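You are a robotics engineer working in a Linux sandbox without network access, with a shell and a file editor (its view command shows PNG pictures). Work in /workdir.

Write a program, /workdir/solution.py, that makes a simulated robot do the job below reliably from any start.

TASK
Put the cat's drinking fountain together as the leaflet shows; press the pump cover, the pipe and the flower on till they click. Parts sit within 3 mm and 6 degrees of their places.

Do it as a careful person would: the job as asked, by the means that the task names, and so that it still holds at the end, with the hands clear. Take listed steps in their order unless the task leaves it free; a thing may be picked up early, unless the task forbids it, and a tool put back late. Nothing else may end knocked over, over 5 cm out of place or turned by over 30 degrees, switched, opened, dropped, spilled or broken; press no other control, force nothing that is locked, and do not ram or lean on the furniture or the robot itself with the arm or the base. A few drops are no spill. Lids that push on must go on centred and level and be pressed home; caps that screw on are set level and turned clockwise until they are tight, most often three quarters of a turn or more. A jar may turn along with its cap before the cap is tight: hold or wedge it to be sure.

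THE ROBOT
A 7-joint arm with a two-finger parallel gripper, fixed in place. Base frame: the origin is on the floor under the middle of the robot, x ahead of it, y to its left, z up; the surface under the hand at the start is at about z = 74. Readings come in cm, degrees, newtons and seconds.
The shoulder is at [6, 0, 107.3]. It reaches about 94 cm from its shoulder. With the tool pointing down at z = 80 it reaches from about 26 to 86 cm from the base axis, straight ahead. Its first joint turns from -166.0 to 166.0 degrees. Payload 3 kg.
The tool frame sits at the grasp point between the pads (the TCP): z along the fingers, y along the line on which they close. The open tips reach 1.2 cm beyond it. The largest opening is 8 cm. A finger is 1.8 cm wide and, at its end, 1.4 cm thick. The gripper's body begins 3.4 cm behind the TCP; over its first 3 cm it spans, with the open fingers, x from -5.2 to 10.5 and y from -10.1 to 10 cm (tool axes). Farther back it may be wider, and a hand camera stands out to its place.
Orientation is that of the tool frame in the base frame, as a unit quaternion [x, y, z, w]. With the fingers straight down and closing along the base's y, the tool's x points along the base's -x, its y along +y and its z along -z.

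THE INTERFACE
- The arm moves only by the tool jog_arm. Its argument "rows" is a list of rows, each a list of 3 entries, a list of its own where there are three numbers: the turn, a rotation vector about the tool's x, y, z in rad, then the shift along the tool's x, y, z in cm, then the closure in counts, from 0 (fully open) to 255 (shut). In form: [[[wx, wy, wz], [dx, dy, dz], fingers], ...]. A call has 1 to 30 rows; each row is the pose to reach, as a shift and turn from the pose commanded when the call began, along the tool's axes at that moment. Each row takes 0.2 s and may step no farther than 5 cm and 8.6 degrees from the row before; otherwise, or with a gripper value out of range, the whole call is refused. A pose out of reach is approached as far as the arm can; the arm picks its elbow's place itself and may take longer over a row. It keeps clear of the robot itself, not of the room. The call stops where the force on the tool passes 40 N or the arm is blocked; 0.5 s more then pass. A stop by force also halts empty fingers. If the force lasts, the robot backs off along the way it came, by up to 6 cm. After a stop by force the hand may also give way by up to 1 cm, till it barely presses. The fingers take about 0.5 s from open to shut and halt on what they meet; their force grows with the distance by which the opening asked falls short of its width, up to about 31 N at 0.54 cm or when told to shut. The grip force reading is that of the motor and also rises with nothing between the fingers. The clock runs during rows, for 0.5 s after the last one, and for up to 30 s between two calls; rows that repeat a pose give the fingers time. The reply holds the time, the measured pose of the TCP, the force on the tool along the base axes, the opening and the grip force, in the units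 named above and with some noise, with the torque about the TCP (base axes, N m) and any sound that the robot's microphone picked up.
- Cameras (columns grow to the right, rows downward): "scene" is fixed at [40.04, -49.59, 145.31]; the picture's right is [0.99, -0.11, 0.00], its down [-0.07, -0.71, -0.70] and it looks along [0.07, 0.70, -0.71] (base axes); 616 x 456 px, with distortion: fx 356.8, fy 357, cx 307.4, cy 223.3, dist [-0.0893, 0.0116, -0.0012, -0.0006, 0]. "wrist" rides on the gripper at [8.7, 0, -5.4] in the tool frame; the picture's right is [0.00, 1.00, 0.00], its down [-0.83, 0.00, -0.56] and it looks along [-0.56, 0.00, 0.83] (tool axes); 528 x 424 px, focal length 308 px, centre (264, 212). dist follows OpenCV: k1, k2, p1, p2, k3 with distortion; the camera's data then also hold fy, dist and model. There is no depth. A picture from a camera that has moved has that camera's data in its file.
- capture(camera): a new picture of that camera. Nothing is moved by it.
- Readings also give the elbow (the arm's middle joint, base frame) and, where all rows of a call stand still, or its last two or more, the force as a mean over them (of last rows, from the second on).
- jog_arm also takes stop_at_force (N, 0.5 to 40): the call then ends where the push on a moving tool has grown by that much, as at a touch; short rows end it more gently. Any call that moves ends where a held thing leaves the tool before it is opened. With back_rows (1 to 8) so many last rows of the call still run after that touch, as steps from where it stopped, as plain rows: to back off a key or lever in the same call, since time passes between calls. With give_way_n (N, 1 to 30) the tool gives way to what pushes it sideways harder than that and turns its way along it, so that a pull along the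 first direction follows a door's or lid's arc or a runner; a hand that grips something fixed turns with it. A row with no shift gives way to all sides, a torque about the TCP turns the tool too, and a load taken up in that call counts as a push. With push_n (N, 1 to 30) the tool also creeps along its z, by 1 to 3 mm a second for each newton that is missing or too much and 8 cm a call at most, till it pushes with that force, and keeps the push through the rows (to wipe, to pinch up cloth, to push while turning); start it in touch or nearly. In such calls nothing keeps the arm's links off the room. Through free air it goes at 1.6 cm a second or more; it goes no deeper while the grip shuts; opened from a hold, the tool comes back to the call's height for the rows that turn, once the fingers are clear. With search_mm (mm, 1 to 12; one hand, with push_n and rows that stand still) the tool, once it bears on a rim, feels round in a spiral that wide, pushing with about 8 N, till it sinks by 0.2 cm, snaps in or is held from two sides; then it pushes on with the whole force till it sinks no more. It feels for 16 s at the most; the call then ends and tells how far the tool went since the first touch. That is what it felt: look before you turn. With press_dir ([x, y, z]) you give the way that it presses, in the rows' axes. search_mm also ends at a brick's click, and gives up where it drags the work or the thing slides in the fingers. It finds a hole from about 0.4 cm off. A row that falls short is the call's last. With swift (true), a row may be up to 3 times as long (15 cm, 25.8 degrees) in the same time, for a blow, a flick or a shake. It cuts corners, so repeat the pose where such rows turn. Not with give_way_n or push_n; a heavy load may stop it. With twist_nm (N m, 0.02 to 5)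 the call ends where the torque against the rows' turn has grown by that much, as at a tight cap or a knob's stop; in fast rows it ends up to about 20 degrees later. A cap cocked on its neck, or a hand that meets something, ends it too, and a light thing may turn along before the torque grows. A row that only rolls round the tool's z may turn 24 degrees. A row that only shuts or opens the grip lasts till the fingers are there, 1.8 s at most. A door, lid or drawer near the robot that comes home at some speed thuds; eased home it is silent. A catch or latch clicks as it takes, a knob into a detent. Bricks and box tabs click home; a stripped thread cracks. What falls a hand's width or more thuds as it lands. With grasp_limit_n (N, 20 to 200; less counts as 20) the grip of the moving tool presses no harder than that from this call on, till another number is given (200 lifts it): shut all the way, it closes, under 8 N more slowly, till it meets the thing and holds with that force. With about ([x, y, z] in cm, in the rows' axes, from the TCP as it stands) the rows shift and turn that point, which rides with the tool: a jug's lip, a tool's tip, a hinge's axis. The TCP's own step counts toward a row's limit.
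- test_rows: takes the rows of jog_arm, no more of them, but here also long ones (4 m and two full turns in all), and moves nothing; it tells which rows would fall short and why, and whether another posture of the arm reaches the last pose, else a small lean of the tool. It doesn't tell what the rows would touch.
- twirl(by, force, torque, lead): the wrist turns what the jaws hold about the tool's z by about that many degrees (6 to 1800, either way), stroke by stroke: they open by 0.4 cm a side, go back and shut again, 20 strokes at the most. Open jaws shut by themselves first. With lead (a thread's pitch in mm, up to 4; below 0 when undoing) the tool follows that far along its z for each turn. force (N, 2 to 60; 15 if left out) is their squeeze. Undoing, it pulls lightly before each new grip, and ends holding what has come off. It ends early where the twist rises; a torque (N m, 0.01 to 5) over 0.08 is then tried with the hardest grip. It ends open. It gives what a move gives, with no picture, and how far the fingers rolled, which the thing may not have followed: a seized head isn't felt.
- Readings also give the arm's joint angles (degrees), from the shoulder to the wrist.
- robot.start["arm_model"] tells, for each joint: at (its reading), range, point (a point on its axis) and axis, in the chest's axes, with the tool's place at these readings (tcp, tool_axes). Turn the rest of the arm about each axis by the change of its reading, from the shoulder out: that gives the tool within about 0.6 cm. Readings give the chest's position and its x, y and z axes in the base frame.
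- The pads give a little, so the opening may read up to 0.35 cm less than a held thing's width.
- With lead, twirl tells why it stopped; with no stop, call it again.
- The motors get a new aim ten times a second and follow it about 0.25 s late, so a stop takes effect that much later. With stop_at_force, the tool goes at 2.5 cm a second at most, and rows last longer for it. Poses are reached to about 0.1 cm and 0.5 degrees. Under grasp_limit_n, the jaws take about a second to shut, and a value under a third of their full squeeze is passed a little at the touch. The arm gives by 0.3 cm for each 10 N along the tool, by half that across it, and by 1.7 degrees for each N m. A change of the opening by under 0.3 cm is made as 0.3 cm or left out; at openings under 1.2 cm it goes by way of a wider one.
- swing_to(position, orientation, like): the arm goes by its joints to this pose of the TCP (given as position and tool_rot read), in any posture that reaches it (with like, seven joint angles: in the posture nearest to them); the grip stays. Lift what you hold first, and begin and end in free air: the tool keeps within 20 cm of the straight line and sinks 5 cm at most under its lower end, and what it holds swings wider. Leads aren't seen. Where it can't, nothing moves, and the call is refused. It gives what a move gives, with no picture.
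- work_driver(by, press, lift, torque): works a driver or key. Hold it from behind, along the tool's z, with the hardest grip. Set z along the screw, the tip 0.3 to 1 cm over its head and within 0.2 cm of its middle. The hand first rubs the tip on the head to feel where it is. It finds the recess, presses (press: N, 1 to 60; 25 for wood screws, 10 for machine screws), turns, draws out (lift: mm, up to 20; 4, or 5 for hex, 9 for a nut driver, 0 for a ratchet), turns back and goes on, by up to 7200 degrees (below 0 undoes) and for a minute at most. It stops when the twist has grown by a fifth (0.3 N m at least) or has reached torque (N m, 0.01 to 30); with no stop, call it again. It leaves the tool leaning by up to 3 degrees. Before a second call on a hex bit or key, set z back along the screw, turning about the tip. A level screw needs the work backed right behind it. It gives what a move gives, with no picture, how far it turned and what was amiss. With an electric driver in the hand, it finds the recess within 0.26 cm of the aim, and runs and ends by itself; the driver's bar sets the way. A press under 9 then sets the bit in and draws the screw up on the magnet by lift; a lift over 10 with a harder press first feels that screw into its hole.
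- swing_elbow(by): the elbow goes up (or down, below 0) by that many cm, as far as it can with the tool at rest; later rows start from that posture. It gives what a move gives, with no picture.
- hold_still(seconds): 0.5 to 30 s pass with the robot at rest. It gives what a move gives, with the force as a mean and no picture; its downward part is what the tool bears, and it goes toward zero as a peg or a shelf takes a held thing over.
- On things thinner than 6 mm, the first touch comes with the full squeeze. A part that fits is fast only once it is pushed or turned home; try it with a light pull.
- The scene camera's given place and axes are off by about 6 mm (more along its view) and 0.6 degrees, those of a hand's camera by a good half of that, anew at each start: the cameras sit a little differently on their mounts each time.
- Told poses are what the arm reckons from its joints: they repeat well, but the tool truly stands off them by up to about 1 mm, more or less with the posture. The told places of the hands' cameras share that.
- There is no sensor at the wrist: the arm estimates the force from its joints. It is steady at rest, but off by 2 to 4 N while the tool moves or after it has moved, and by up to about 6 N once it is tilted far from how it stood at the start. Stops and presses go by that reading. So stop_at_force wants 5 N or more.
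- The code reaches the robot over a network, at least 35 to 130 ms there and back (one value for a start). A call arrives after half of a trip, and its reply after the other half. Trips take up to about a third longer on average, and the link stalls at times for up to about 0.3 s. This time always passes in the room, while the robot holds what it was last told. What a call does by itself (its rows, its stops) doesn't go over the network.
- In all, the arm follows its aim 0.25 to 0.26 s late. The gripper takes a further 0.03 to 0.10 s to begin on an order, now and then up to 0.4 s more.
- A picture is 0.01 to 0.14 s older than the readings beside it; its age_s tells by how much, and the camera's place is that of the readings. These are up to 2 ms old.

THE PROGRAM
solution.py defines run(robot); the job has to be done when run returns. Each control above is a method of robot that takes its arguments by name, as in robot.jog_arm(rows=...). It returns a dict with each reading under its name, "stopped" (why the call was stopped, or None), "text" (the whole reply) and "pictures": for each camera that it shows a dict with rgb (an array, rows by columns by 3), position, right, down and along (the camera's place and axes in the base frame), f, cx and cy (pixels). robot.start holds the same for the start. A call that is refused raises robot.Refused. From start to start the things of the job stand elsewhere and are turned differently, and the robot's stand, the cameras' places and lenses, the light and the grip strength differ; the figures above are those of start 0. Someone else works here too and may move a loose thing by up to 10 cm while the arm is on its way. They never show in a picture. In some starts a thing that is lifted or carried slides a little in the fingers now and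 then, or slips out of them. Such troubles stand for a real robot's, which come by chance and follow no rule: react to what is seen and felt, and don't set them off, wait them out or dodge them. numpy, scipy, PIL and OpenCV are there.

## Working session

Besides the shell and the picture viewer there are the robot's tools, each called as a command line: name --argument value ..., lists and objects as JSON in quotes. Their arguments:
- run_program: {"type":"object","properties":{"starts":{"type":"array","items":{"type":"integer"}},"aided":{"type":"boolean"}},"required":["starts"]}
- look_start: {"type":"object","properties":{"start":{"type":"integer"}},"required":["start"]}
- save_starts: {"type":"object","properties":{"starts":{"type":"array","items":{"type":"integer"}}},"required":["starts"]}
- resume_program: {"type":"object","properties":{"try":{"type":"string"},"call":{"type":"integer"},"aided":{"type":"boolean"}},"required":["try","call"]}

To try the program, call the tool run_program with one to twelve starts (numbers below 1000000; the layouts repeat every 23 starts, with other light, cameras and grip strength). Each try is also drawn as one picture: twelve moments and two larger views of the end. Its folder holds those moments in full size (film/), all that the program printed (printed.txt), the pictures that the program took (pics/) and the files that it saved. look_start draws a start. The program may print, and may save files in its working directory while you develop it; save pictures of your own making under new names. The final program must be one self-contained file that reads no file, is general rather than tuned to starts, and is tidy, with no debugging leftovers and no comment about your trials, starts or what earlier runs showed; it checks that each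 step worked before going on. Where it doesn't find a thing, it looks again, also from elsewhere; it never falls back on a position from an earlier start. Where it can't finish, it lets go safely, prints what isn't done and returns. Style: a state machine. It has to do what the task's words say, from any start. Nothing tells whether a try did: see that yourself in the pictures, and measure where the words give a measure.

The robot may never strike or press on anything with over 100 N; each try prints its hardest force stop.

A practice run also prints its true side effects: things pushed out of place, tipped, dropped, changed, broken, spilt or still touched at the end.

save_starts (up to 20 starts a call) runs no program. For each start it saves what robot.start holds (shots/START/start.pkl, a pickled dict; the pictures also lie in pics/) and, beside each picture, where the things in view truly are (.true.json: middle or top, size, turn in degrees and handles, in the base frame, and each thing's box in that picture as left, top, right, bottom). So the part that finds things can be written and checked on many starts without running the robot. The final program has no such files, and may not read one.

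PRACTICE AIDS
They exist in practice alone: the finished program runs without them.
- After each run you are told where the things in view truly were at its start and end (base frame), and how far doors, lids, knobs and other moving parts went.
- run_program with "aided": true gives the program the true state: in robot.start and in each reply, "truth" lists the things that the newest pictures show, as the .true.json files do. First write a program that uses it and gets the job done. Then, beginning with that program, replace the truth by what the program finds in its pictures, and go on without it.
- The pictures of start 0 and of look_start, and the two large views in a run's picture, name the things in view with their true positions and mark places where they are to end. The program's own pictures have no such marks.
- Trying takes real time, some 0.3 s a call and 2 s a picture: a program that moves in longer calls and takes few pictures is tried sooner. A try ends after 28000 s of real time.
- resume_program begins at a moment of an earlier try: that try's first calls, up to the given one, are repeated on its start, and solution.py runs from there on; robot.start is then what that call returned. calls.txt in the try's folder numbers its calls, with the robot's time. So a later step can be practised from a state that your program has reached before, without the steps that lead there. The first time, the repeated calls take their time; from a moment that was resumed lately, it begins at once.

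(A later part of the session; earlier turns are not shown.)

View /workdir/pics/a.png

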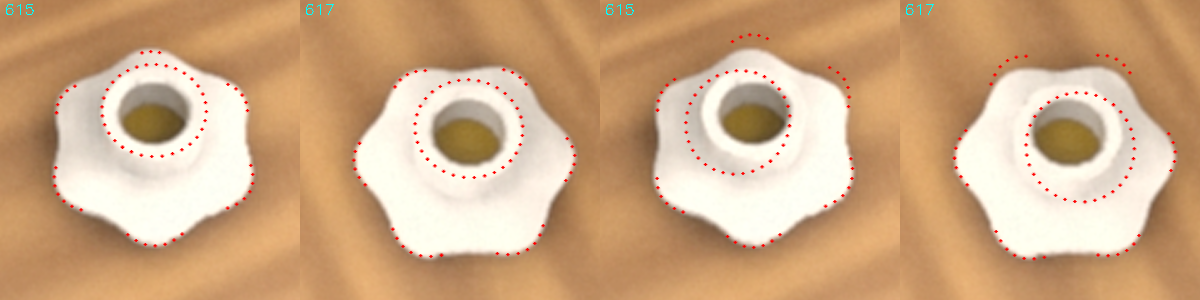

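```bash
cd /workdir && cat src/b_vision.py
```

```text
# ---------------------------------------------------------------- pictures

HUES = {'plain': (0.0, 0.0), 'blue': (-0.36, 0.22), 'yellow': (0.22, -0.95), 'green': (-0.2, -0.22)}


def log_colour(rgb):
    """Lightness and two colour ratios, none of which a change of exposure distorts."""
    v = np.log(cv2.GaussianBlur(rgb.astype(np.float32), (0, 0), 0.7) + 8)
    return np.dstack([v.mean(2), v[..., 0] - v[..., 1], v[..., 2] - v[..., 1]])


def pick(image, uv):
    """Values of an image at points; outside of it they are NaN."""
    flat = uv.reshape(-1, 2)
    return map_coordinates(image, [flat[:, 1], flat[:, 0]], order=1, cval=np.nan).reshape(uv.shape[:-1])


def finger_solids(gap):
    """Both fingers in the tool frame."""
    half = gap / 2
    return tuple(Box(*np.sort([[-width, side * (half + near), top], [width, side * (half + far), tip]], 0))
                 for side in (-1, 1)
                 for width, near, far, top, tip in ((1.05, -0.1, 1.6, -1.2, 1.35), (1.15, 0.2, 2.7, -3.6, -1.0)))


@dataclass
class View:
    """A picture of the wrist camera, with the poses of the camera and the tool."""
    rgb: np.ndarray
    camera: Pose
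    focal: float
    centre: np.ndarray
    tool: Pose
    gap: float
    white: np.ndarray = None
    table_hue: np.ndarray = None
    before: 'View' = None    # an earlier picture from the same place
    squash: float = 1.0      # narrows the model of a thing that the fingers squeeze

    def project(self, points):
        if self.squash < 1:
            points = self.tool.apply(self.tool.local(points) * [1, self.squash, 1])
        q = self.camera.local(points)
        return q[..., :2] / np.maximum(q[..., 2:], 1e-3) * self.focal + self.centre

    def on_level(self, uv, z):
        rays = self.camera.rot.apply(np.c_[(uv - self.centre) / self.focal, np.ones(len(uv))])
        return self.camera.p + rays * ((z - self.camera.p[2]) / np.minimum(rays[:, 2], -1e-3))[:, None]

    def inside(self, uv, border=0):
        return np.all((uv >= border) & (uv <= np.subtract(self.rgb.shape[1::-1], 1 + border)), -1)

    def shows(self, points, blockers=(), border=3):
        """Which points lie in the picture, hidden neither by a finger nor by a (solids, pose) blocker."""
        covered = hidden(points, self.camera.p, [(finger_solids(self.gap), self.tool), *blockers])
        return self.inside(self.project(points), border) & ~covered

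    @cached_property
    def colours(self):
        """For each colour, how much each pixel is of it; 'light' is the lightness against the table."""
        colour = log_colour(self.rgb)
        hue = colour[..., 1:] - self.white
        far = {name: ((hue - h) ** 2).sum(2) for name, h in {**HUES, 'table': self.table_hue}.items()}
        least = np.minimum.reduce(list(far.values()))
        weight = {name: np.exp((least - d) / 0.03) for name, d in far.items()}
        total = sum(weight.values())
        maps = {name: (w / total).astype(np.float32) for name, w in weight.items()}
        wood = maps['table'] > 0.5
        maps['light'] = colour[..., 0] - np.median(colour[..., 0][wood] if wood.mean() > 0.03 else colour[..., 0])
        maps['any'] = np.ones_like(maps['light'])
        maps['ground'] = maps['table'] + maps['green']
        return {name: np.where(self.fingers, np.float32('nan'), m) for name, m in maps.items()}

    @cached_property
    def novelty(self):
        """For each pixel, from -1 where it is as it was before to 1 where it has changed; 0 with no earlier picture."""
        if self.before is None:
            return np.zeros(self.rgb.shape[:2], np.float32)
        height, width = self.rgb.shape[:2]
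        corners = np.float32([[0, 0], [width, 0], [0, height / 2], [width, height / 2]])
        earlier = self.before.project(self.on_level(corners, TABLE + 3)).astype(np.float32)
        then = cv2.warpPerspective(log_colour(self.before.rgb), cv2.getPerspectiveTransform(earlier, corners),
                                   (width, height), borderMode=cv2.BORDER_REPLICATE)
        now = log_colour(self.rgb)
        now -= np.median(now - then, (0, 1))
        beyond = np.maximum(now - cv2.dilate(then, np.ones((3, 3))), cv2.erode(then, np.ones((3, 3))) - now)
        return np.clip(beyond.max(2) / 0.05 - 1, -1, 1)

    @cached_property
    def is_wood(self):
        return np.linalg.norm(log_colour(self.rgb)[..., 1:] - self.white - self.table_hue, axis=2) < 0.17

    @cached_property
    def fingers(self):
        mask = np.zeros(self.rgb.shape[:2], np.uint8)
        for box in finger_solids(self.gap):
            corners = self.project(self.tool.apply(box.edges(0.2)[0]))
            cv2.fillConvexPoly(mask, cv2.convexHull(np.round(corners).astype(np.int32)), 1)
        return mask > 0

    @cached_property
    def slopes(self):
        smooth = cv2.GaussianBlur(self.rgb.astype(np.float32), (0, 0), 0.9)
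        level = cv2.GaussianBlur(smooth.mean(2), (0, 0), 3.0)[..., None] + 25
        return [cv2.Sobel(smooth, cv2.CV_32F, dx, 1 - dx, ksize=1) / (2 * level) for dx in (1, 0)]

    def edge_strength(self, uv, normals):
        """Contrast across the given directions; uv is points by samples by 2."""
        uv = uv.astype(np.float32)
        gx, gy = (cv2.remap(g, uv[..., 0], uv[..., 1], cv2.INTER_LINEAR) for g in self.slopes)
        across = gx * normals[:, None, :1] + gy * normals[:, None, 1:]
        along = gy * normals[:, None, :1] - gx * normals[:, None, 1:]
        return np.maximum(np.linalg.norm(across, axis=2) - np.linalg.norm(along, axis=2), 0)

    @cached_property
    def dark_dots(self):
        grey = cv2.cvtColor(self.rgb, cv2.COLOR_RGB2GRAY).astype(np.float32)
        paper = cv2.morphologyEx(grey, cv2.MORPH_CLOSE, cv2.getStructuringElement(cv2.MORPH_ELLIPSE, (25, 25)))
        depth = (paper - grey) / (paper + 1)
        count, labels, stats, _ = cv2.connectedComponentsWithStats((depth > 0.38).astype(np.uint8))
        found = []
        for i in range(1, count):
            x, y, w, h, area = stats[i]
            whole = x > 1 and y > 1 and x + w < grey.shape[1] - 1 and y + h < grey.shape[0] - 1
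            if whole and 3 < area < 480 and area > 0.5 * w * h and max(w, h) < 3 * min(w, h):
                window = np.s_[y - 1:y + h + 1, x - 1:x + w + 1]
                near = cv2.dilate((labels[window] == i).astype(np.uint8), np.ones((3, 3)))
                m = cv2.moments(np.maximum(depth[window] - 0.18, 0) * near)
                found.append([x - 1 + m['m10'] / m['m00'], y - 1 + m['m01'] / m['m00']])
        return np.array(found).reshape(-1, 2)


# ---------------------------------------------------------------- finding things by their colours

def likeness(view, shape, feet):
    """How well an upright thing at each of these places would explain the picture, 0 to 1."""
    away = feet[:, :2] - view.camera.p[:2]
    away = np.degrees(np.arctan2(away[:, 1], away[:, 0]))[:, None]

    def sample(colour, r, z, angles):
        uv = view.project(feet[:, None] + r * heading(away + angles) + np.multiply.outer(z, UP))
        return pick(view.colours[colour], uv)

    score = np.ones(len(feet))
    for r, z, arc, colour, light in shape.patches:
        angles = 180 + arc * ((np.arange(14) + 0.5) / 14 - 0.5)
        score *= np.nan_to_num(sample(colour, r, z, angles), nan=0.5).mean(1)
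        if light is not None:
            seen = np.nan_to_num(sample('light', r, z, angles), nan=light).mean(1)
            score *= 1 / (1 + ((seen - light) / (0.45 + 0.25 * abs(light))) ** 4)
    r, near, far = shape.surround
    angles = np.arange(20) * 18.0
    heights = near + (far - near) * np.clip(0.5 + np.cos(np.radians(angles)), 0, 1)
    return score * np.nan_to_num(sample('ground', r, heights, angles), nan=0.5).mean(1) ** 2


def candidates(view, kind, z):
    """The likeliest places of an upright thing whose foot is at height z, as (score, foot), best first."""
    shape = SHAPES[kind]
    r, height, _, colour, _ = shape.patches[0]
    size = shape.surround[0]
    step = 6 if size > 5 else 2
    mask = cv2.dilate((view.colours[colour] > 0.5).astype(np.uint8), np.ones((5, 5)))
    if kind == 'ring':
        mask = cv2.morphologyEx(mask, cv2.MORPH_CLOSE, np.ones((91, 91)))
    feet = view.on_level(np.argwhere(mask[::step, ::step])[:, ::-1] * float(step), z + height)
    cell = 0.5 if size > 5 else 0.25
    feet = np.unique(np.round(feet[np.hypot(*(feet - SHOULDER)[:, :2].T) < 100, :2] / cell), axis=0) * cell
    feet = np.c_[feet, np.full(len(feet), z)]
    scores = likeness(view, shape, feet) if len(feet) else np.zeros(0)
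    found = []
    while len(found) < 4 and scores.max(initial=0) > 0.08:
        foot = feet[scores.argmax()]
        if view.shows(foot[None] + height * UP)[0]:
            found.append((float(scores.max()), foot))
        scores[np.hypot(*(feet - foot)[:, :2].T) < 1.5 * size] = 0
    return found


# ---------------------------------------------------------------- measuring things by edges and dots

def outline(view, shape, pose, blockers):
    """The edge points of a thing that the picture shows, in the thing's frame, and their normals in the picture."""
    eye = pose.local(view.camera.p)
    spacing = 4 * np.linalg.norm(eye) / view.focal
    points, ways = [], []
    for r, z in shape.rims:
        spokes = circle(1.0, 0.0, int(np.clip(2 * np.pi * r / spacing, 20, 160)))
        points.append(r * spokes + z * UP)
        ways.append(np.cross(UP, spokes))
    for r, z, swell in shape.petals:
        angles = np.arange(0.0, 360.0, 5.0)
        curve = (r + swell * np.cos(2 * np.pi * angles / shape.period))[:, None] * heading(angles) + z * UP
        points.append(curve)
        ways.append(np.roll(curve, -1, 0) - np.roll(curve, 1, 0))
    for r, low, high in shape.walls:
        if np.hypot(*eye[:2]) > 1.05 * r:
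            heights = np.linspace(low, high, int(np.clip((high - low) / spacing, 4, 40)))[1:-1]
            for side in (-1, 1):
                angle = bearing(eye) + side * np.degrees(np.arccos(r / np.hypot(*eye[:2])))
                points.append(r * heading(angle) + heights[:, None] * UP)
                ways.append(np.tile(UP, (len(heights), 1)))
    for blade in shape.blades:
        edge_points, edge_ways = blade.edges(spacing)
        points.append(edge_points)
        ways.append(edge_ways)
    points, ways = np.vstack(points), np.vstack(ways)
    seen = view.shows(pose.apply(points), [(shape.solids, pose), *blockers], border=5)
    points, ways = points[seen], ways[seen]
    along = view.project(pose.apply(points + 0.01 * ways)) - view.project(pose.apply(points))
    along /= np.linalg.norm(along, axis=1, keepdims=True) + 1e-12
    return points, along[:, ::-1] * [1, -1]


def best_shift(view, shape, pose, shifts, blockers):
    """Of the given shifts of a thing, the one that lays its outline on the most edges: (score, pose)."""
    points, normals = outline(view, shape, pose, blockers)
    if len(points) < 8:
        return 0.0, pose
    strength = view.edge_strength(view.project(pose.apply(points)[:, None] + shifts), normals)
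    score = (strength / (strength + 0.04)).mean(0)
    return float(score.max()), pose.shifted(shifts[score.argmax()])


def edge_matches(view, shape, pose, blockers, reach):
    """Model points, the edges found beside them, normals and weights."""
    points, normals = outline(view, shape, pose, blockers)
    if not len(points):
        return points, normals, normals, np.zeros(0)
    uv = view.project(pose.apply(points))
    steps = np.arange(-reach - 1, reach + 1.5)
    strength = view.edge_strength(uv[:, None] + steps[:, None] * normals[:, None], normals)
    before, here, after = strength[:, :-2], strength[:, 1:-1], strength[:, 2:]
    peaks = np.where((here >= before) & (here > after), here, 0)
    best = (np.arange(len(uv)), (peaks / (1 + (steps[1:-1] / reach) ** 2)).argmax(1))
    bend = np.minimum(before[best] - 2 * here[best] + after[best], -1e-6)
    offset = steps[1:-1][best[1]] + np.clip((before[best] - after[best]) / (2 * bend), -0.5, 0.5)
    return points, uv + offset[:, None] * normals, normals, peaks[best] ** 2 / (peaks[best] ** 2 + 0.03 ** 2)


def dot_pairs(view, shape, pose, blockers, reach):
    """The model's dots that have a dark dot within reach (cm), those dots, and how many should show."""
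    points = np.vstack(shape.dots)
    points = points[view.shows(pose.apply(points + 0.1 * UP), [(shape.solids, pose), *blockers])]
    if not len(points) or not len(view.dark_dots):
        return points[:0], np.zeros((0, 2)), len(points)
    world = pose.apply(points)
    gaps = np.linalg.norm(view.project(world)[:, None] - view.dark_dots, axis=2)
    near = gaps.min(1) < reach * view.focal / np.linalg.norm(world - view.camera.p, axis=1)
    return points[near], view.dark_dots[gaps.argmin(1)[near]], len(points)


def dot_matches(view, shape, pose, blockers, reach):
    points, found, _ = dot_pairs(view, shape, pose, blockers, reach)
    normals = np.tile(np.eye(2), (len(points), 1))
    return np.repeat(points, 2, 0), np.repeat(found, 2, 0), normals, np.full(len(normals), 12.0)


def align_dots(view, shape, pose, spread):
    """The shift and turn of a thing that lays the most of its dots on dark dots."""
    model = np.vstack(shape.dots)
    eye = pose.local(view.camera.p)
    rays = np.c_[(view.dark_dots - view.centre) / view.focal, np.ones(len(view.dark_dots))]
    rays = (pose.rot.inv() * view.camera.rot).apply(rays).reshape(-1, 3)
    seen = (eye + rays * ((model[0, 2] - eye[2]) / np.minimum(rays[:, 2], -1e-3))[:, None])[:, :2]
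    cells = int(2 * spread / 0.15) + 3
    best = (0.0, pose)
    for yaw in np.arange(0, shape.period, 1.0):
        shifts = (seen[:, None] - turn('z', yaw).apply(model)[:, :2]).reshape(-1, 2)
        votes, xs, ys = np.histogram2d(*shifts.T, cells, [[-0.075 * cells, 0.075 * cells]] * 2)
        votes = cv2.GaussianBlur(votes, (3, 3), 0.9, borderType=cv2.BORDER_CONSTANT)
        i, j = np.unravel_index(votes.argmax(), votes.shape)
        if votes[i, j] > best[0]:
            best = (votes[i, j], pose * Pose(np.array([xs[i] + 0.075, ys[j] + 0.075, 0.0]), turn('z', yaw)))
    return best[1]


FLAT = (1.0, 0.001, 0.001)   # how free a fit is: across (cm), in height (cm), in tilt (degrees)
FREE = (1.0, 1.0, 20.0)


@dataclass(order=True)
class Fit:
    pose: Pose = field(compare=False)
    support: float   # the share of the expected edges or dots that the pictures bear out


def measure(views, shape, guess, freedom=FLAT, spread=0.4, blockers=(), plane=np.eye(3)[:2]):
    """Fits a thing's pose to pictures, from a guess that is off by at most spread in a plane."""
    pose = guess
    if shape.dots:
        pose = align_dots(views[0], shape, guess, spread)
    elif spread:
        steps = np.arange(-spread, spread + 1e-6, max(0.05, spread / 14))
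        shifts = np.stack(np.meshgrid(steps, steps), -1).reshape(-1, 2) @ plane
        turns = np.arange(0, shape.period, 5.0) if 0 < shape.period < 360 else [0.0]
        pose = max((best_shift(views[0], shape, Pose(guess.p, guess.rot * turn('z', a)), shifts, blockers)
                    for a in turns), key=lambda found: found[0])[1]
    start = pose
    across, height, tilt = freedom
    swivel = 20.0 if 10 < guess.tilt < 170 else 0.001
    sigma = np.r_[across, across, height, np.radians([tilt, tilt, swivel, 20.0 if shape.period else 0.001])]

    def moved(x):
        rot = Rot.from_rotvec(x[3:6]) * start.rot * Rot.from_rotvec(x[6] * UP)
        return Pose(start.apply(shape.middle) + x[:3] - rot.apply(shape.middle), rot)

    def errors(x, matches):
        now = moved(x)
        return np.concatenate([((v.project(now.apply(points)) - found) * normals).sum(1)
                               for v, (points, found, normals, _) in zip(views, matches)])

    x = np.zeros(7)
    for reach in (5, 4, 3, 2, 2):
        if shape.dots:
            matches = [dot_matches(v, shape, pose, blockers, 0.08 * reach) for v in views]
        else:
            matches = [edge_matches(v, shape, pose, blockers, reach) for v in views]
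        weights = np.concatenate([m[3] for m in matches])
        if len(weights) < 8:
            return Fit(guess, 0.0)
        slope = np.stack([(errors(x + 1e-4 * e, matches) - errors(x, matches)) / 1e-4 for e in np.eye(7)], 1)
        for _ in range(3):
            error = errors(x, matches)
            w = weights / (1 + (error / (0.35 * reach)) ** 2)
            x = x - np.linalg.solve(slope.T @ (w[:, None] * slope) + np.diag(sigma ** -2),
                                    slope.T @ (w * error) + x / sigma ** 2)
        pose = moved(x)
    if shape.dots:
        pairs = [dot_pairs(v, shape, pose, blockers, 0.08) for v in views]
        return Fit(pose, sum(len(p[0]) for p in pairs) / max(8, sum(p[2] for p in pairs)))
    return Fit(pose, float(np.mean((np.abs(errors(x, matches)) < 1.3) * weights)))


# ---------------------------------------------------------------- taking stock of the table

def find_leaflet(views):
    """The pose of the middle of the card's lower edge, or None."""
    edge, rise = np.linspace(-20, 20, 21), np.linspace(1, 13, 9)
    sides = [np.c_[0 * rise + side, rise, 0 * rise] for side in (-20.2, 20.2, -22.0, 22.0)]
    card = CARD.rot.apply(np.vstack([np.c_[edge, 0 * edge + 1, 0 * edge], *sides[:2]]))
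    around = np.vstack([np.c_[edge, 0 * edge - 1, 0 * edge], CARD.rot.apply(np.vstack(sides[2:]))])

    def best(places):
        score = np.zeros(len(places))
        along, back = heading(places[:, 2])[:, None], heading(places[:, 2] + 90)[:, None]
        for points, sign in ((card, -1), (around, 1)):
            world = (places * [1, 1, 0] + TABLE * UP)[:, None] + points[:, :1] * along + points[:, 1:2] * back
            seen = np.array([pick(v.colours['table'], v.project(world + points[:, 2:] * UP)) for v in views])
            score += sign * (np.nansum(seen - 0.5, 0) / np.maximum(np.isfinite(seen).sum(0), 1)).mean(1)
        return places[score.argmax()], score.max()

    def grid(*axes):
        return np.stack(np.meshgrid(*axes), -1).reshape(-1, 3)

    r, angle, skew = grid(np.arange(56, 98, 1.2), np.arange(-66, 76, 1.5), np.arange(-27, 28, 3.0)).T
    place, _ = best(np.c_[(r[:, None] * heading(angle) + SHOULDER)[:, :2], angle - 90 + skew])
    place, score = best(place + grid(np.arange(-3, 3.1, 0.5), np.arange(-3, 3.1, 0.5), np.arange(-4, 4.1)))
    if score < 0.45:
        return None
    return measure(views, SHAPES['leaflet'], Pose(at_height(place, TABLE), turn('z', place[2])), spread=0).pose


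@dataclass
class Table:
    spots: list          # points of its top within the arm's reach and well inside its edges
    beyond: np.ndarray   # points of its plane that were seen to lie off it

    def holds(self, place):
        return np.hypot(*(self.beyond - place)[:, :2].T).min(initial=np.inf) > 1.0


def find_table(views, things, margin=8.0):
    corner = np.array([-10.0, -110.0, TABLE])
    plan = corner + np.dstack(np.meshgrid(np.arange(120.0), np.arange(220.0), [0.0]))
    seen = np.array([pick(np.where(v.fingers, np.nan, v.is_wood), v.project(plan)) for v in views])
    wood = np.nansum(seen - 0.5, 0) > 0
    top = cv2.morphologyEx(wood.astype(np.uint8), cv2.MORPH_OPEN, cv2.getStructuringElement(cv2.MORPH_ELLIPSE, (9, 9)))
    under = np.vstack([circle(8.0, 0.0, 12, p) for p in things]) - corner
    cv2.fillConvexPoly(top, cv2.convexHull(np.round(under[:, :2]).astype(np.int32)), 1)
    labels = cv2.connectedComponents(top)[1]
    top = binary_fill_holes(labels == labels[tuple(under.mean(0)[1::-1].astype(int))])
    inside = cv2.distanceTransform(top.astype(np.uint8), cv2.DIST_L2, 5) > margin
    hull = cv2.fillConvexPoly(top.astype(np.uint8), cv2.convexHull(np.argwhere(top)[:, ::-1]), 1)
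    return Table([p for p in plan[::2, ::2][inside[::2, ::2]] if 38 < radius(p) < 77],
                 plan[(hull == 0) & np.isfinite(seen).any(0)])


def find_stand(views, near):
    """The pose of the green stand that is near a point, or None."""
    points = np.vstack([v.on_level(np.argwhere(v.colours['green'] > 0.8)[:, ::-1] * 1.0, TABLE + STAND_TOP)
                        for v in views])[:, :2]
    points = np.unique(np.round(points / 0.3), axis=0) * 0.3
    for reach in (11.0, 7.0):
        points = points[np.hypot(*(points - near[:2]).T) < reach]
        if len(points) < 50:
            return None
        near = points.mean(0)
    way = np.linalg.svd(points - near, full_matrices=False)[2][0]
    return Pose(at_height(near, TABLE), turn('z', bearing(way)))


@lru_cache(maxsize=None)
def from_afar(kind):
    """A thing's shape without the dots, which show only from close by."""
    shape = SHAPES[kind]
    return replace(shape, dots=(), period=0.0) if shape.dots else shape


def sightings(views, kind, z=TABLE):
    """Upright things of a kind that the pictures show, as (score, pose), best first."""
    shape, found = from_afar(kind), []
    spotted = sorted(((*c, i) for i, v in enumerate(views) for c in candidates(v, kind, z)), key=lambda c: -c[0])
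    for score, foot, i in spotted[:6]:
        if score > 0.15:
            fit = measure(views[i:i + 1], shape, Pose(foot), spread=1.5 if shape.surround[0] > 5 else 0.5)
            found.append((fit.support * np.sqrt(score), fit.pose))
    return sorted(found, key=lambda f: -f[0])


# ---------------------------------------------------------------- finding a part that may have tumbled

class Patch:
    """A square of a picture round a place, with the evidence of each pixel for an unknown thing."""
    HALF = 36

    def __init__(self, view, centre, reach, blockers):
        self.view = view
        self.cell = reach / self.HALF
        steps = np.arange(-self.HALF, self.HALF + 1) * self.cell * view.focal / view.camera.local(centre)[2]
        self.pixels = view.project(centre) + np.stack(np.meshgrid(steps, steps), -1)
        self.ground = view.on_level(self.pixels.reshape(-1, 2), TABLE)
        known = self.cover(blockers)
        free = cv2.dilate(known, np.ones((3, 3))) == 0
        lit = np.clip(2 * pick(view.colours['light'], self.pixels) + 1.7, 0.5, 1)
        foreign = np.nan_to_num(1 - 2 * lit * pick(view.colours['ground'], self.pixels))
        self.evidence = np.where(free, foreign, np.nan_to_num(pick(view.novelty, self.pixels))).astype(np.float32)

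    def cover(self, blockers):
        return hidden(self.ground, self.view.camera.p, blockers).reshape(self.pixels.shape[:2]).astype(np.float32)

    def match(self, shape, pose):
        """The shift of a thing that covers the most evidence: (score, pose)."""
        scores = cv2.filter2D(self.evidence, -1, self.cover([(shape.solids, pose)]), borderType=cv2.BORDER_CONSTANT)
        best = np.unravel_index(scores.argmax(), scores.shape)
        ends = self.view.on_level(np.array([self.pixels[self.HALF, self.HALF], self.pixels[best]]),
                                  pose.apply(shape.middle)[2])
        return float(scores.max()), pose.shifted(ends[1] - ends[0])

    def overlap(self, shape, pose):
        """How well a thing's silhouette agrees with the evidence, 0 to 1."""
        cover = self.cover([(shape.solids, pose)])
        band = cv2.dilate(cover, np.ones((2 * round(0.7 / self.cell) + 1,) * 2)) - cv2.dilate(cover, np.ones((3, 3)))
        thing, table = np.maximum(self.evidence, 0), np.maximum(-self.evidence, 0)
        right = (cover * thing).sum() + 20
        return float(right / (right + (cover * table).sum() + (band * thing).sum()))


def stands_out(view, shape, pose, blockers):
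    """How well a thing's silhouette agrees with what the known things leave unexplained, 0 to 1."""
    centre = pose.apply(shape.middle)
    if not view.shows(centre[None], border=0)[0]:
        return 0.0
    return Patch(view, centre, 1.2 * shape.size + 1, blockers).overlap(shape, pose)


def confirm(view, shape, guess, spread, blockers):
    """Measures a resting thing; the support counts its silhouette as well as its edges."""
    fit = measure([view], shape, guess, spread=spread, blockers=blockers)
    return Fit(fit.pose, fit.support * stands_out(view, shape, fit.pose, blockers))


def recognise(view, shape, place, blockers):
    """The best fit of a thing that rests near a place, whichever way up."""
    patch = Patch(view, shape.resting(place).apply(shape.middle), 1.2 * shape.size + 1.5, blockers)
    guesses = []
    for tilt in shape.rests:
        yaws = range(0, 360, 15) if tilt % 180 else [0]
        matches = sorted((patch.match(shape, shape.resting(place, tilt, yaw)) for yaw in yaws), key=lambda m: -m[0])
        guesses += [pose for _, pose in matches[:6]]
    return max(confirm(view, shape, guess, 0.5 if shape.size < 5 else 1.5, blockers) for guess in guesses)


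def strays(view, shape, blockers, level):
    """The places on a level at which something of about a thing's size shows that no known thing explains."""
    pixels = np.stack(np.meshgrid(np.arange(0.0, view.rgb.shape[1], 2), np.arange(0.0, view.rgb.shape[0], 2)), -1)
    ground = view.on_level(pixels.reshape(-1, 2), TABLE)
    known = hidden(ground, view.camera.p, blockers).reshape(pixels.shape[:2]).astype(np.uint8)
    mask = np.where(cv2.dilate(known, np.ones((5, 5))), view.novelty[::2, ::2] > 0,
                    view.colours['ground'][::2, ::2] < 0.5)
    count, labels = cv2.connectedComponents(cv2.morphologyEx(mask.astype(np.uint8), cv2.MORPH_OPEN, np.ones((3, 3))))
    places = []
    for i in range(1, count):
        middle = view.on_level(pixels[labels == i].mean(0)[None], level + min(1.2, shape.middle[2]))[0]
        area = (labels == i).sum() * (2 * view.camera.local(middle)[2] / view.focal) ** 2
        if radius(middle) < 100 and 0.15 < area / shape.size ** 2 < 6:
            places.append(middle)
    return places
```

```bash
cd /workdir && cat src/c_arm.py; awk 'length>120 {print FILENAME": "FNR": "length}' src/[a-e]*.py; python -m pyflakes --version; python -m flake8 --version; python -m pylint --version
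```

```text
# ---------------------------------------------------------------- the arm and its camera

POINTING_DOWN = Rot.from_quat([0, 1, 0, 0])
TIP = 1.2            # how far the finger tips reach beyond the TCP
OPEN = 8.0
PAD_GIVE = 0.15
UPPER_ARM, FOREARM, FOREARM_KINK = 32.66, 39.28, 12.1
FLANGE, WRIST_OFFSET = 20.7, 8.8   # from the TCP back and then across to the middle of the wrist
WRIST_REACH = 71.4
TURN_RANGE = (-100.0, 190.0)   # of the hand's yaw against the arm's azimuth


class Trouble(Exception):
    """Something did not go as planned; the job looks again and retries."""


class Slipped(Trouble):
    """The held part has left the fingers."""


@dataclass(frozen=True)
class Stance:
    """A pose of the hand: the TCP, the heading away from the camera's side, the tips' lean that way and to its left."""
    p: np.ndarray
    yaw: float
    lean: float = 0.0
    roll: float = 0.0

    @cached_property
    def pose(self):
        return Pose(self.p, Rot.from_euler('ZXY', [self.yaw, self.roll, -self.lean], degrees=True) * POINTING_DOWN)

    @property
    def polar(self):
        return np.array([radius(self.p), azimuth(self.p), self.p[2], self.yaw - azimuth(self.p), self.lean, self.roll])

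    @staticmethod
    def from_polar(r, angle, z, twist=0.0, lean=0.0, roll=0.0):
        return Stance(at_height(SHOULDER + r * heading(angle), z), angle + twist, lean, roll)

    @staticmethod
    def of(pose):
        yaw, roll, back = (pose.rot * POINTING_DOWN.inv()).as_euler('ZXY', degrees=True)
        middle = azimuth(pose.p) + np.mean(TURN_RANGE)
        return Stance(pose.p, middle + wrap(yaw - middle), -back, roll)

    def shifted(self, shift):
        return replace(self, p=self.p + shift)

    def at_height(self, z):
        return replace(self, p=at_height(self.p, z))

    @cached_property
    def posture(self):
        """With the elbow up: the elbow, the middle of the wrist, the wrist's bend, and the hand's turn on it."""
        axis = self.pose.axis
        flange = self.p - FLANGE * axis
        across = unit(np.cross(axis, heading(azimuth(flange) + 90)))
        for _ in range(3):
            wrist = flange - WRIST_OFFSET * across
            out, length = heading(azimuth(wrist)), np.linalg.norm(wrist - SHOULDER)
            slope = np.arctan2(radius(wrist), SHOULDER[2] - wrist[2]) - np.arccos(
                np.clip((FOREARM ** 2 + length ** 2 - UPPER_ARM ** 2) / (2 * FOREARM * length), -1, 1))
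            elbow = wrist - FOREARM * (np.sin(slope) * out - np.cos(slope) * UP)
            slope -= np.radians(FOREARM_KINK)
            bend = np.degrees(slope - np.arctan2(axis @ out, -axis[2]))
            if bend > 6:
                forearm = np.sin(slope) * out - np.cos(slope) * UP
                across = unit(forearm - (forearm @ axis) * axis)
        local = self.pose.rot.inv().apply(across)
        return elbow, wrist, bend, bearing([-local[0], -local[1]])

    @cached_property
    def reachable(self):
        """Whether the arm gets there without stretching out, or bending or turning its wrist too far."""
        _, wrist, bend, twist = self.posture
        sideways = abs(np.degrees(np.arcsin(self.pose.axis @ heading(azimuth(wrist) + 90))))
        return (22 < np.linalg.norm(wrist - SHOULDER) <= WRIST_REACH
                and TURN_RANGE[0] <= self.polar[3] <= TURN_RANGE[1]
                and TURN_RANGE[0] <= self.polar[3] + wrap(twist - self.polar[3]) <= TURN_RANGE[1]
                and (bend > 6 or (bend > -22 and sideways < 5) or (bend > -8 and sideways > 25)))


def between(a, b, shares):
    return [Stance.from_polar(*(a.polar + s * (b.polar - a.polar))) for s in shares]


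def span(a, b):
    """The length of the way between two stances, and how far the hand turns on it."""
    way = np.array([s.p for s in between(a, b, np.linspace(0, 1, 5))])
    angle = np.hypot(abs(b.yaw - a.yaw) + abs(b.roll - a.roll), b.lean - a.lean)
    return np.linalg.norm(np.diff(way, axis=0), axis=1).sum(), angle


def along(route):
    """Closely spaced stances on a route, without its start."""
    return [s for a, b in zip(route, route[1:])
            for s in between(a, b, np.linspace(0, 1, 2 + int(np.dot(span(a, b), [0.6, 0.12])))[1:])]


def highest(stance, z):
    """The stance raised towards a height as far as the arm reaches."""
    return next((s for s in map(stance.at_height, np.arange(z, stance.p[2], -1.5)) if s.reachable), stance)


class Arm:
    def __init__(self, robot):
        self.robot = robot
        self.reading = robot.start
        self.counts = self.counts_for(self.gap) if robot.start['finger_force'] < 5 else 255
        self.clicks = 0

    @staticmethod
    def counts_for(gap):
        return int(np.clip(round(255 * (1 - gap / OPEN)), 0, 255))

    @property
    def pose(self):
        return Pose(np.array(self.reading['position'], float), Rot.from_quat(self.reading['tool_rot']))

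    @property
    def stance(self):
        return Stance.of(self.pose)

    @property
    def gap(self):
        return self.reading['finger_gap']

    def call(self, control, **arguments):
        try:
            self.reading = {**self.reading, **getattr(self.robot, control)(**arguments)}
        except self.robot.Refused as refusal:
            raise Trouble(f'the arm refused a move: {refusal}') from refusal
        self.clicks += any('snap' in line or 'click' in line
                           for line in self.reading['text'].splitlines() if line.startswith('heard'))
        return self.reading

    def jog(self, poses, **options):
        """Runs through poses; returns why it stopped early, or None."""
        alarms = 0
        while poses:
            base = self.pose.inv()
            steps = [base * pose for pose in poses[:30]]
            rows = [[s.rot.as_rotvec().tolist(), s.p.tolist(), self.counts] for s in steps]
            stopped = self.call('jog_arm', rows=rows, **options)['stopped']
            if not stopped:
                poses = poses[30:]
            elif 'left the tool' not in stopped:
                return stopped
            elif self.counts == 255 or alarms > 12:
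                raise Slipped('the part left the fingers')
            else:   # a light grip on foam is barely felt; the pictures tell whether it still holds
                alarms += 1
                misses = [np.linalg.norm(p.p - self.pose.p) + 30 * (p.rot.inv() * self.pose.rot).magnitude()
                          for p in poses]
                poses = poses[int(np.argmin(misses)):]
        return None

    def move(self, goal, pace=4.4, **options):
        """Goes to a stance through free air, starting and ending gently."""
        for _ in range(2):
            start = self.stance
            length, angle = span(start, goal)
            count = int(np.ceil(1.5 * max(length / pace, angle / 7.8, 0.5)))
            s = np.arange(1, count + 1) / count
            way = between(start, goal, s * s * (3 - 2 * s)) + [goal] * 2
            stopped = self.jog([stance.pose for stance in way], **options)
            if stopped:
                raise Trouble(f'the hand did not get through: {stopped}')
            if np.linalg.norm(self.pose.p - goal.p) < 0.5:
                return
        raise Trouble('the place is out of reach')

    def settle(self, goal):
        """Takes out what is left of the way to a stance."""
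        for _ in range(3):
            if apart(self.pose.p, goal.p) > 0.025 or abs(self.pose.p[2] - goal.p[2]) > 0.06:
                self.move(goal)

    def lower(self, goal, pace=0.2, force=6.0):
        """Goes slowly to a stance and stops at a touch; returns whether it touched."""
        start = self.stance
        count = int(np.ceil(np.linalg.norm(goal.p - start.p) / pace)) + 1
        way = between(start, goal, np.arange(1, count + 1) / count) + [goal] * 2
        return self.jog([stance.pose for stance in way], stop_at_force=force) is not None

    def rise(self, height, pace=3.0):
        self.move(highest(self.stance, self.pose.p[2] + height), pace)

    def ease_off(self):
        """Takes back what the arm has given under a push, so that it does not lurch when the fingers open."""
        for _ in range(3):
            push = self.reading['ft_force'][2]
            if push > 6:
                self.jog([self.pose.shifted(0.028 * (push - 2) * UP)] * 2)

    def hold(self, rows, **options):
        return self.call('jog_arm', rows=[[[0, 0, 0], [0, 0, 0], self.counts]] * rows, **options)

    def spread(self, gap):
        """Sets the opening that the fingers take during the next move."""
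        self.counts = self.counts_for(gap)

    def grip(self, gap):
        self.spread(gap)
        if self.hold(3)['stopped']:
            self.hold(3)

    def keep_elbow_up(self):
        elbow = np.array(self.reading['elbow']) - SHOULDER
        if abs(elbow @ heading(azimuth(self.pose.p) + 90)) > 5:
            try:
                self.call('swing_elbow', by=30)
            except Trouble:
                pass


class Eye:
    """The wrist camera: takes views and knows how the camera really sits on the hand."""

    def __init__(self, arm):
        self.arm = arm
        self.told_mounts = []
        self.mount = None
        self.correction = Pose(np.zeros(3))
        self.white = self.table_hue = None
        self.memory = []   # views with which later ones from the same place are compared

    def look(self):
        picture = self.arm.call('capture', camera='wrist')['pictures']['wrist']
        axes = np.array([picture['right'], picture['down'], picture['along']]).T
        told = Pose(np.array(picture['position'], float), Rot.from_matrix(axes))
        if len(self.told_mounts) < 10:
            self.told_mounts.append(self.arm.pose.inv() * told)
            self.mount = Pose(np.mean([m.p for m in self.told_mounts], 0),
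                              Rot.concatenate([m.rot for m in self.told_mounts]).mean())
        tool = told * self.mount.inv()
        alike = [view for view in self.memory if np.linalg.norm(view.tool.p - tool.p) < 0.6
                 and (view.tool.rot.inv() * tool.rot).magnitude() < 0.03]
        return View(np.asarray(picture['rgb']), told * self.correction, picture['f'],
                    np.array([picture['cx'], picture['cy']]) - 0.5, tool, self.arm.gap,
                    self.white, self.table_hue, alike[-1] if alike else None)

    def learn_colours(self, views):
        """The fingers are white, and most of what the survey shows is table."""
        colours = [log_colour(v.rgb) for v in views]
        fingers = np.vstack([c[v.fingers] for c, v in zip(colours, views)])
        self.white = np.median(fingers[fingers[:, 0] > np.percentile(fingers[:, 0], 60), 1:], 0)
        hues = np.vstack([c[::4, ::4, 1:].reshape(-1, 2) for c in colours]) - self.white
        self.table_hue = np.median(hues[np.linalg.norm(hues, axis=1) > 0.2], 0)
        for view in views:
            view.white, view.table_hue = self.white, self.table_hue

    def calibrate(self, views, guess):
        """Fits the camera's seat to the dish's ring of dots, seen from several sides. Returns the dish's pose."""
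        shape = SHAPES['dish']
        fits = [measure([v], shape, guess, FREE, spread=2.0) for v in views]
        if min(f.support for f in fits) < 0.4:
            raise Trouble("the dish's dots are not clear")
        dish = Pose(at_height(fits[0].pose.p, guess.p[2]), turn('z', fits[0].pose.yaw))
        sightings = []
        for view, fit in zip(views, fits):
            points, found, _ = dot_pairs(view, shape, fit.pose, (), 0.08)
            notches = round((fit.pose.yaw - dish.yaw) / shape.period)
            sightings.append((view, turn('z', notches * shape.period).apply(points), found))

        def unpack(x):
            return Pose(x[:3], Rot.from_rotvec(x[3:6])), Pose(dish.p + [x[6], x[7], 0], dish.rot * turn('z', x[8]))

        def errors(x):
            change, pose = unpack(x)
            return np.concatenate([(replace(v, camera=v.camera * change).project(pose.apply(points)) - found).ravel()
                                   for v, points, found in sightings])

        result = least_squares(errors, np.zeros(9), loss='soft_l1', f_scale=0.3, x_scale='jac')
        if np.percentile(np.abs(result.fun), 85) > 1.0:
            raise Trouble('the views of the dish do not agree')
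        change, dish = unpack(result.x)
        self.correction = self.correction * change
        return change, dish


# ---------------------------------------------------------------- keeping clear of things

HAND = (Box((-2.3, -10.2, -7.0), (2.3, 10.2, -3.4)), Box((-3.0, -10.2, -10.5), (3.0, 10.2, -7.0)),
        Box((7.0, -1.8, -8.6), (11.0, 1.8, -4.8)), Box((3.0, -0.7, -9.5), (7.0, 0.7, -6.8)),
        Box((-5.3, -2.5, -8.3), (-3.0, 2.5, -4.4)), Box((-6.5, -7.5, -16.0), (6.5, 7.5, -11.0)),
        Box((-5.5, -5.5, -30.0), (5.5, 5.5, -16.0)))
ARM_RADIUS = 6.8


@lru_cache(maxsize=None)
def hand_points(gap):
    """Points on the hand in the tool frame, and how near the table each may come."""
    sole = np.stack(np.meshgrid([-0.8, 0.8], np.arange(-9.5, 10), [-3.4]), -1).reshape(-1, 3)
    body = np.vstack([skin(HAND), sole])
    fingers = skin([Box(*np.sort([[-0.9, side * gap / 2, top], [0.9, side * (gap / 2 + thick), tip]], 0))
                    for side in (-1, 1) for thick, top, tip in ((1.4, -1.0, TIP), (2.6, -3.4, -1.6))])
    return np.vstack([body, fingers]), np.r_[np.full(len(body), 0.6), np.full(len(fingers), 0.2)]


@lru_cache(maxsize=None)
def lowest_tcp(lean, roll=0.0, gap=OPEN):
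    """How near the table the TCP can come at a lean and a roll."""
    points, floor = hand_points(gap)
    return TABLE + 0.01 + float(np.max(floor - Stance(np.zeros(3), 0.0, lean, roll).pose.apply(points)[:, 2]))


def kind_of(name):
    return name.split()[0]


class World:
    """Where the things are believed to be."""

    def __init__(self, poses=()):
        self.poses = dict(poses)

    def without(self, *names):
        return World((name, pose) for name, pose in self.poses.items() if name not in names)

    @property
    def blockers(self):
        return [(SHAPES[kind_of(name)].solids, pose) for name, pose in self.poses.items()]

    def distances(self, points, limit=5.0):
        """From each point to the nearest thing, counted up to a limit."""
        nearest = np.full(len(points), limit)
        for name, pose in self.poses.items():
            shape = SHAPES[kind_of(name)]
            local = pose.local(points)
            near = np.linalg.norm(local - shape.middle, axis=1) < shape.size + limit
            if near.any():
                nearest[near] = np.min([nearest[near], *(solid.distance(local[near]) for solid in shape.solids)], 0)
        return nearest

    def floor(self, place):
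        """The point of the table, or of a flat thing on it, that lies under a place."""
        levels = [TABLE]
        for name, pose in self.poses.items():
            shape = SHAPES[kind_of(name)]
            probe = at_height(pose.local(place), shape.deck - 0.05)
            if shape.deck and min(solid.distance(probe) for solid in shape.solids) < 0:
                levels.append(pose.p[2] + shape.deck)
        return at_height(place, max(levels))

    def clearance(self, stances, gap, load=None):
        """How near the hand, the arm and what they carry come to any thing; negative if a stance is impossible."""
        if not all(s.reachable for s in stances):
            return -1.0
        points, floor = hand_points(round(gap, 1))
        hand = np.array([s.pose.apply(points) for s in stances])
        forearm = np.vstack([np.linspace(*s.posture[:2], 6)[2:] for s in stances])
        if np.any(hand[..., 2] < TABLE + floor) or forearm[:, 2].min() < TABLE + ARM_RADIUS + 0.5:
            return -1.0
        carried = [s.pose.apply(load) for s in stances] if load is not None else []
        return float(min(self.distances(np.vstack([*hand, *carried])).min(),
                         self.distances(forearm, ARM_RADIUS + 5).min() - ARM_RADIUS))
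src/e_job.py: 368: 123
python3.13: No module named pyflakes
python3.13: No module named flake8
python3.13: No module named pylint
```

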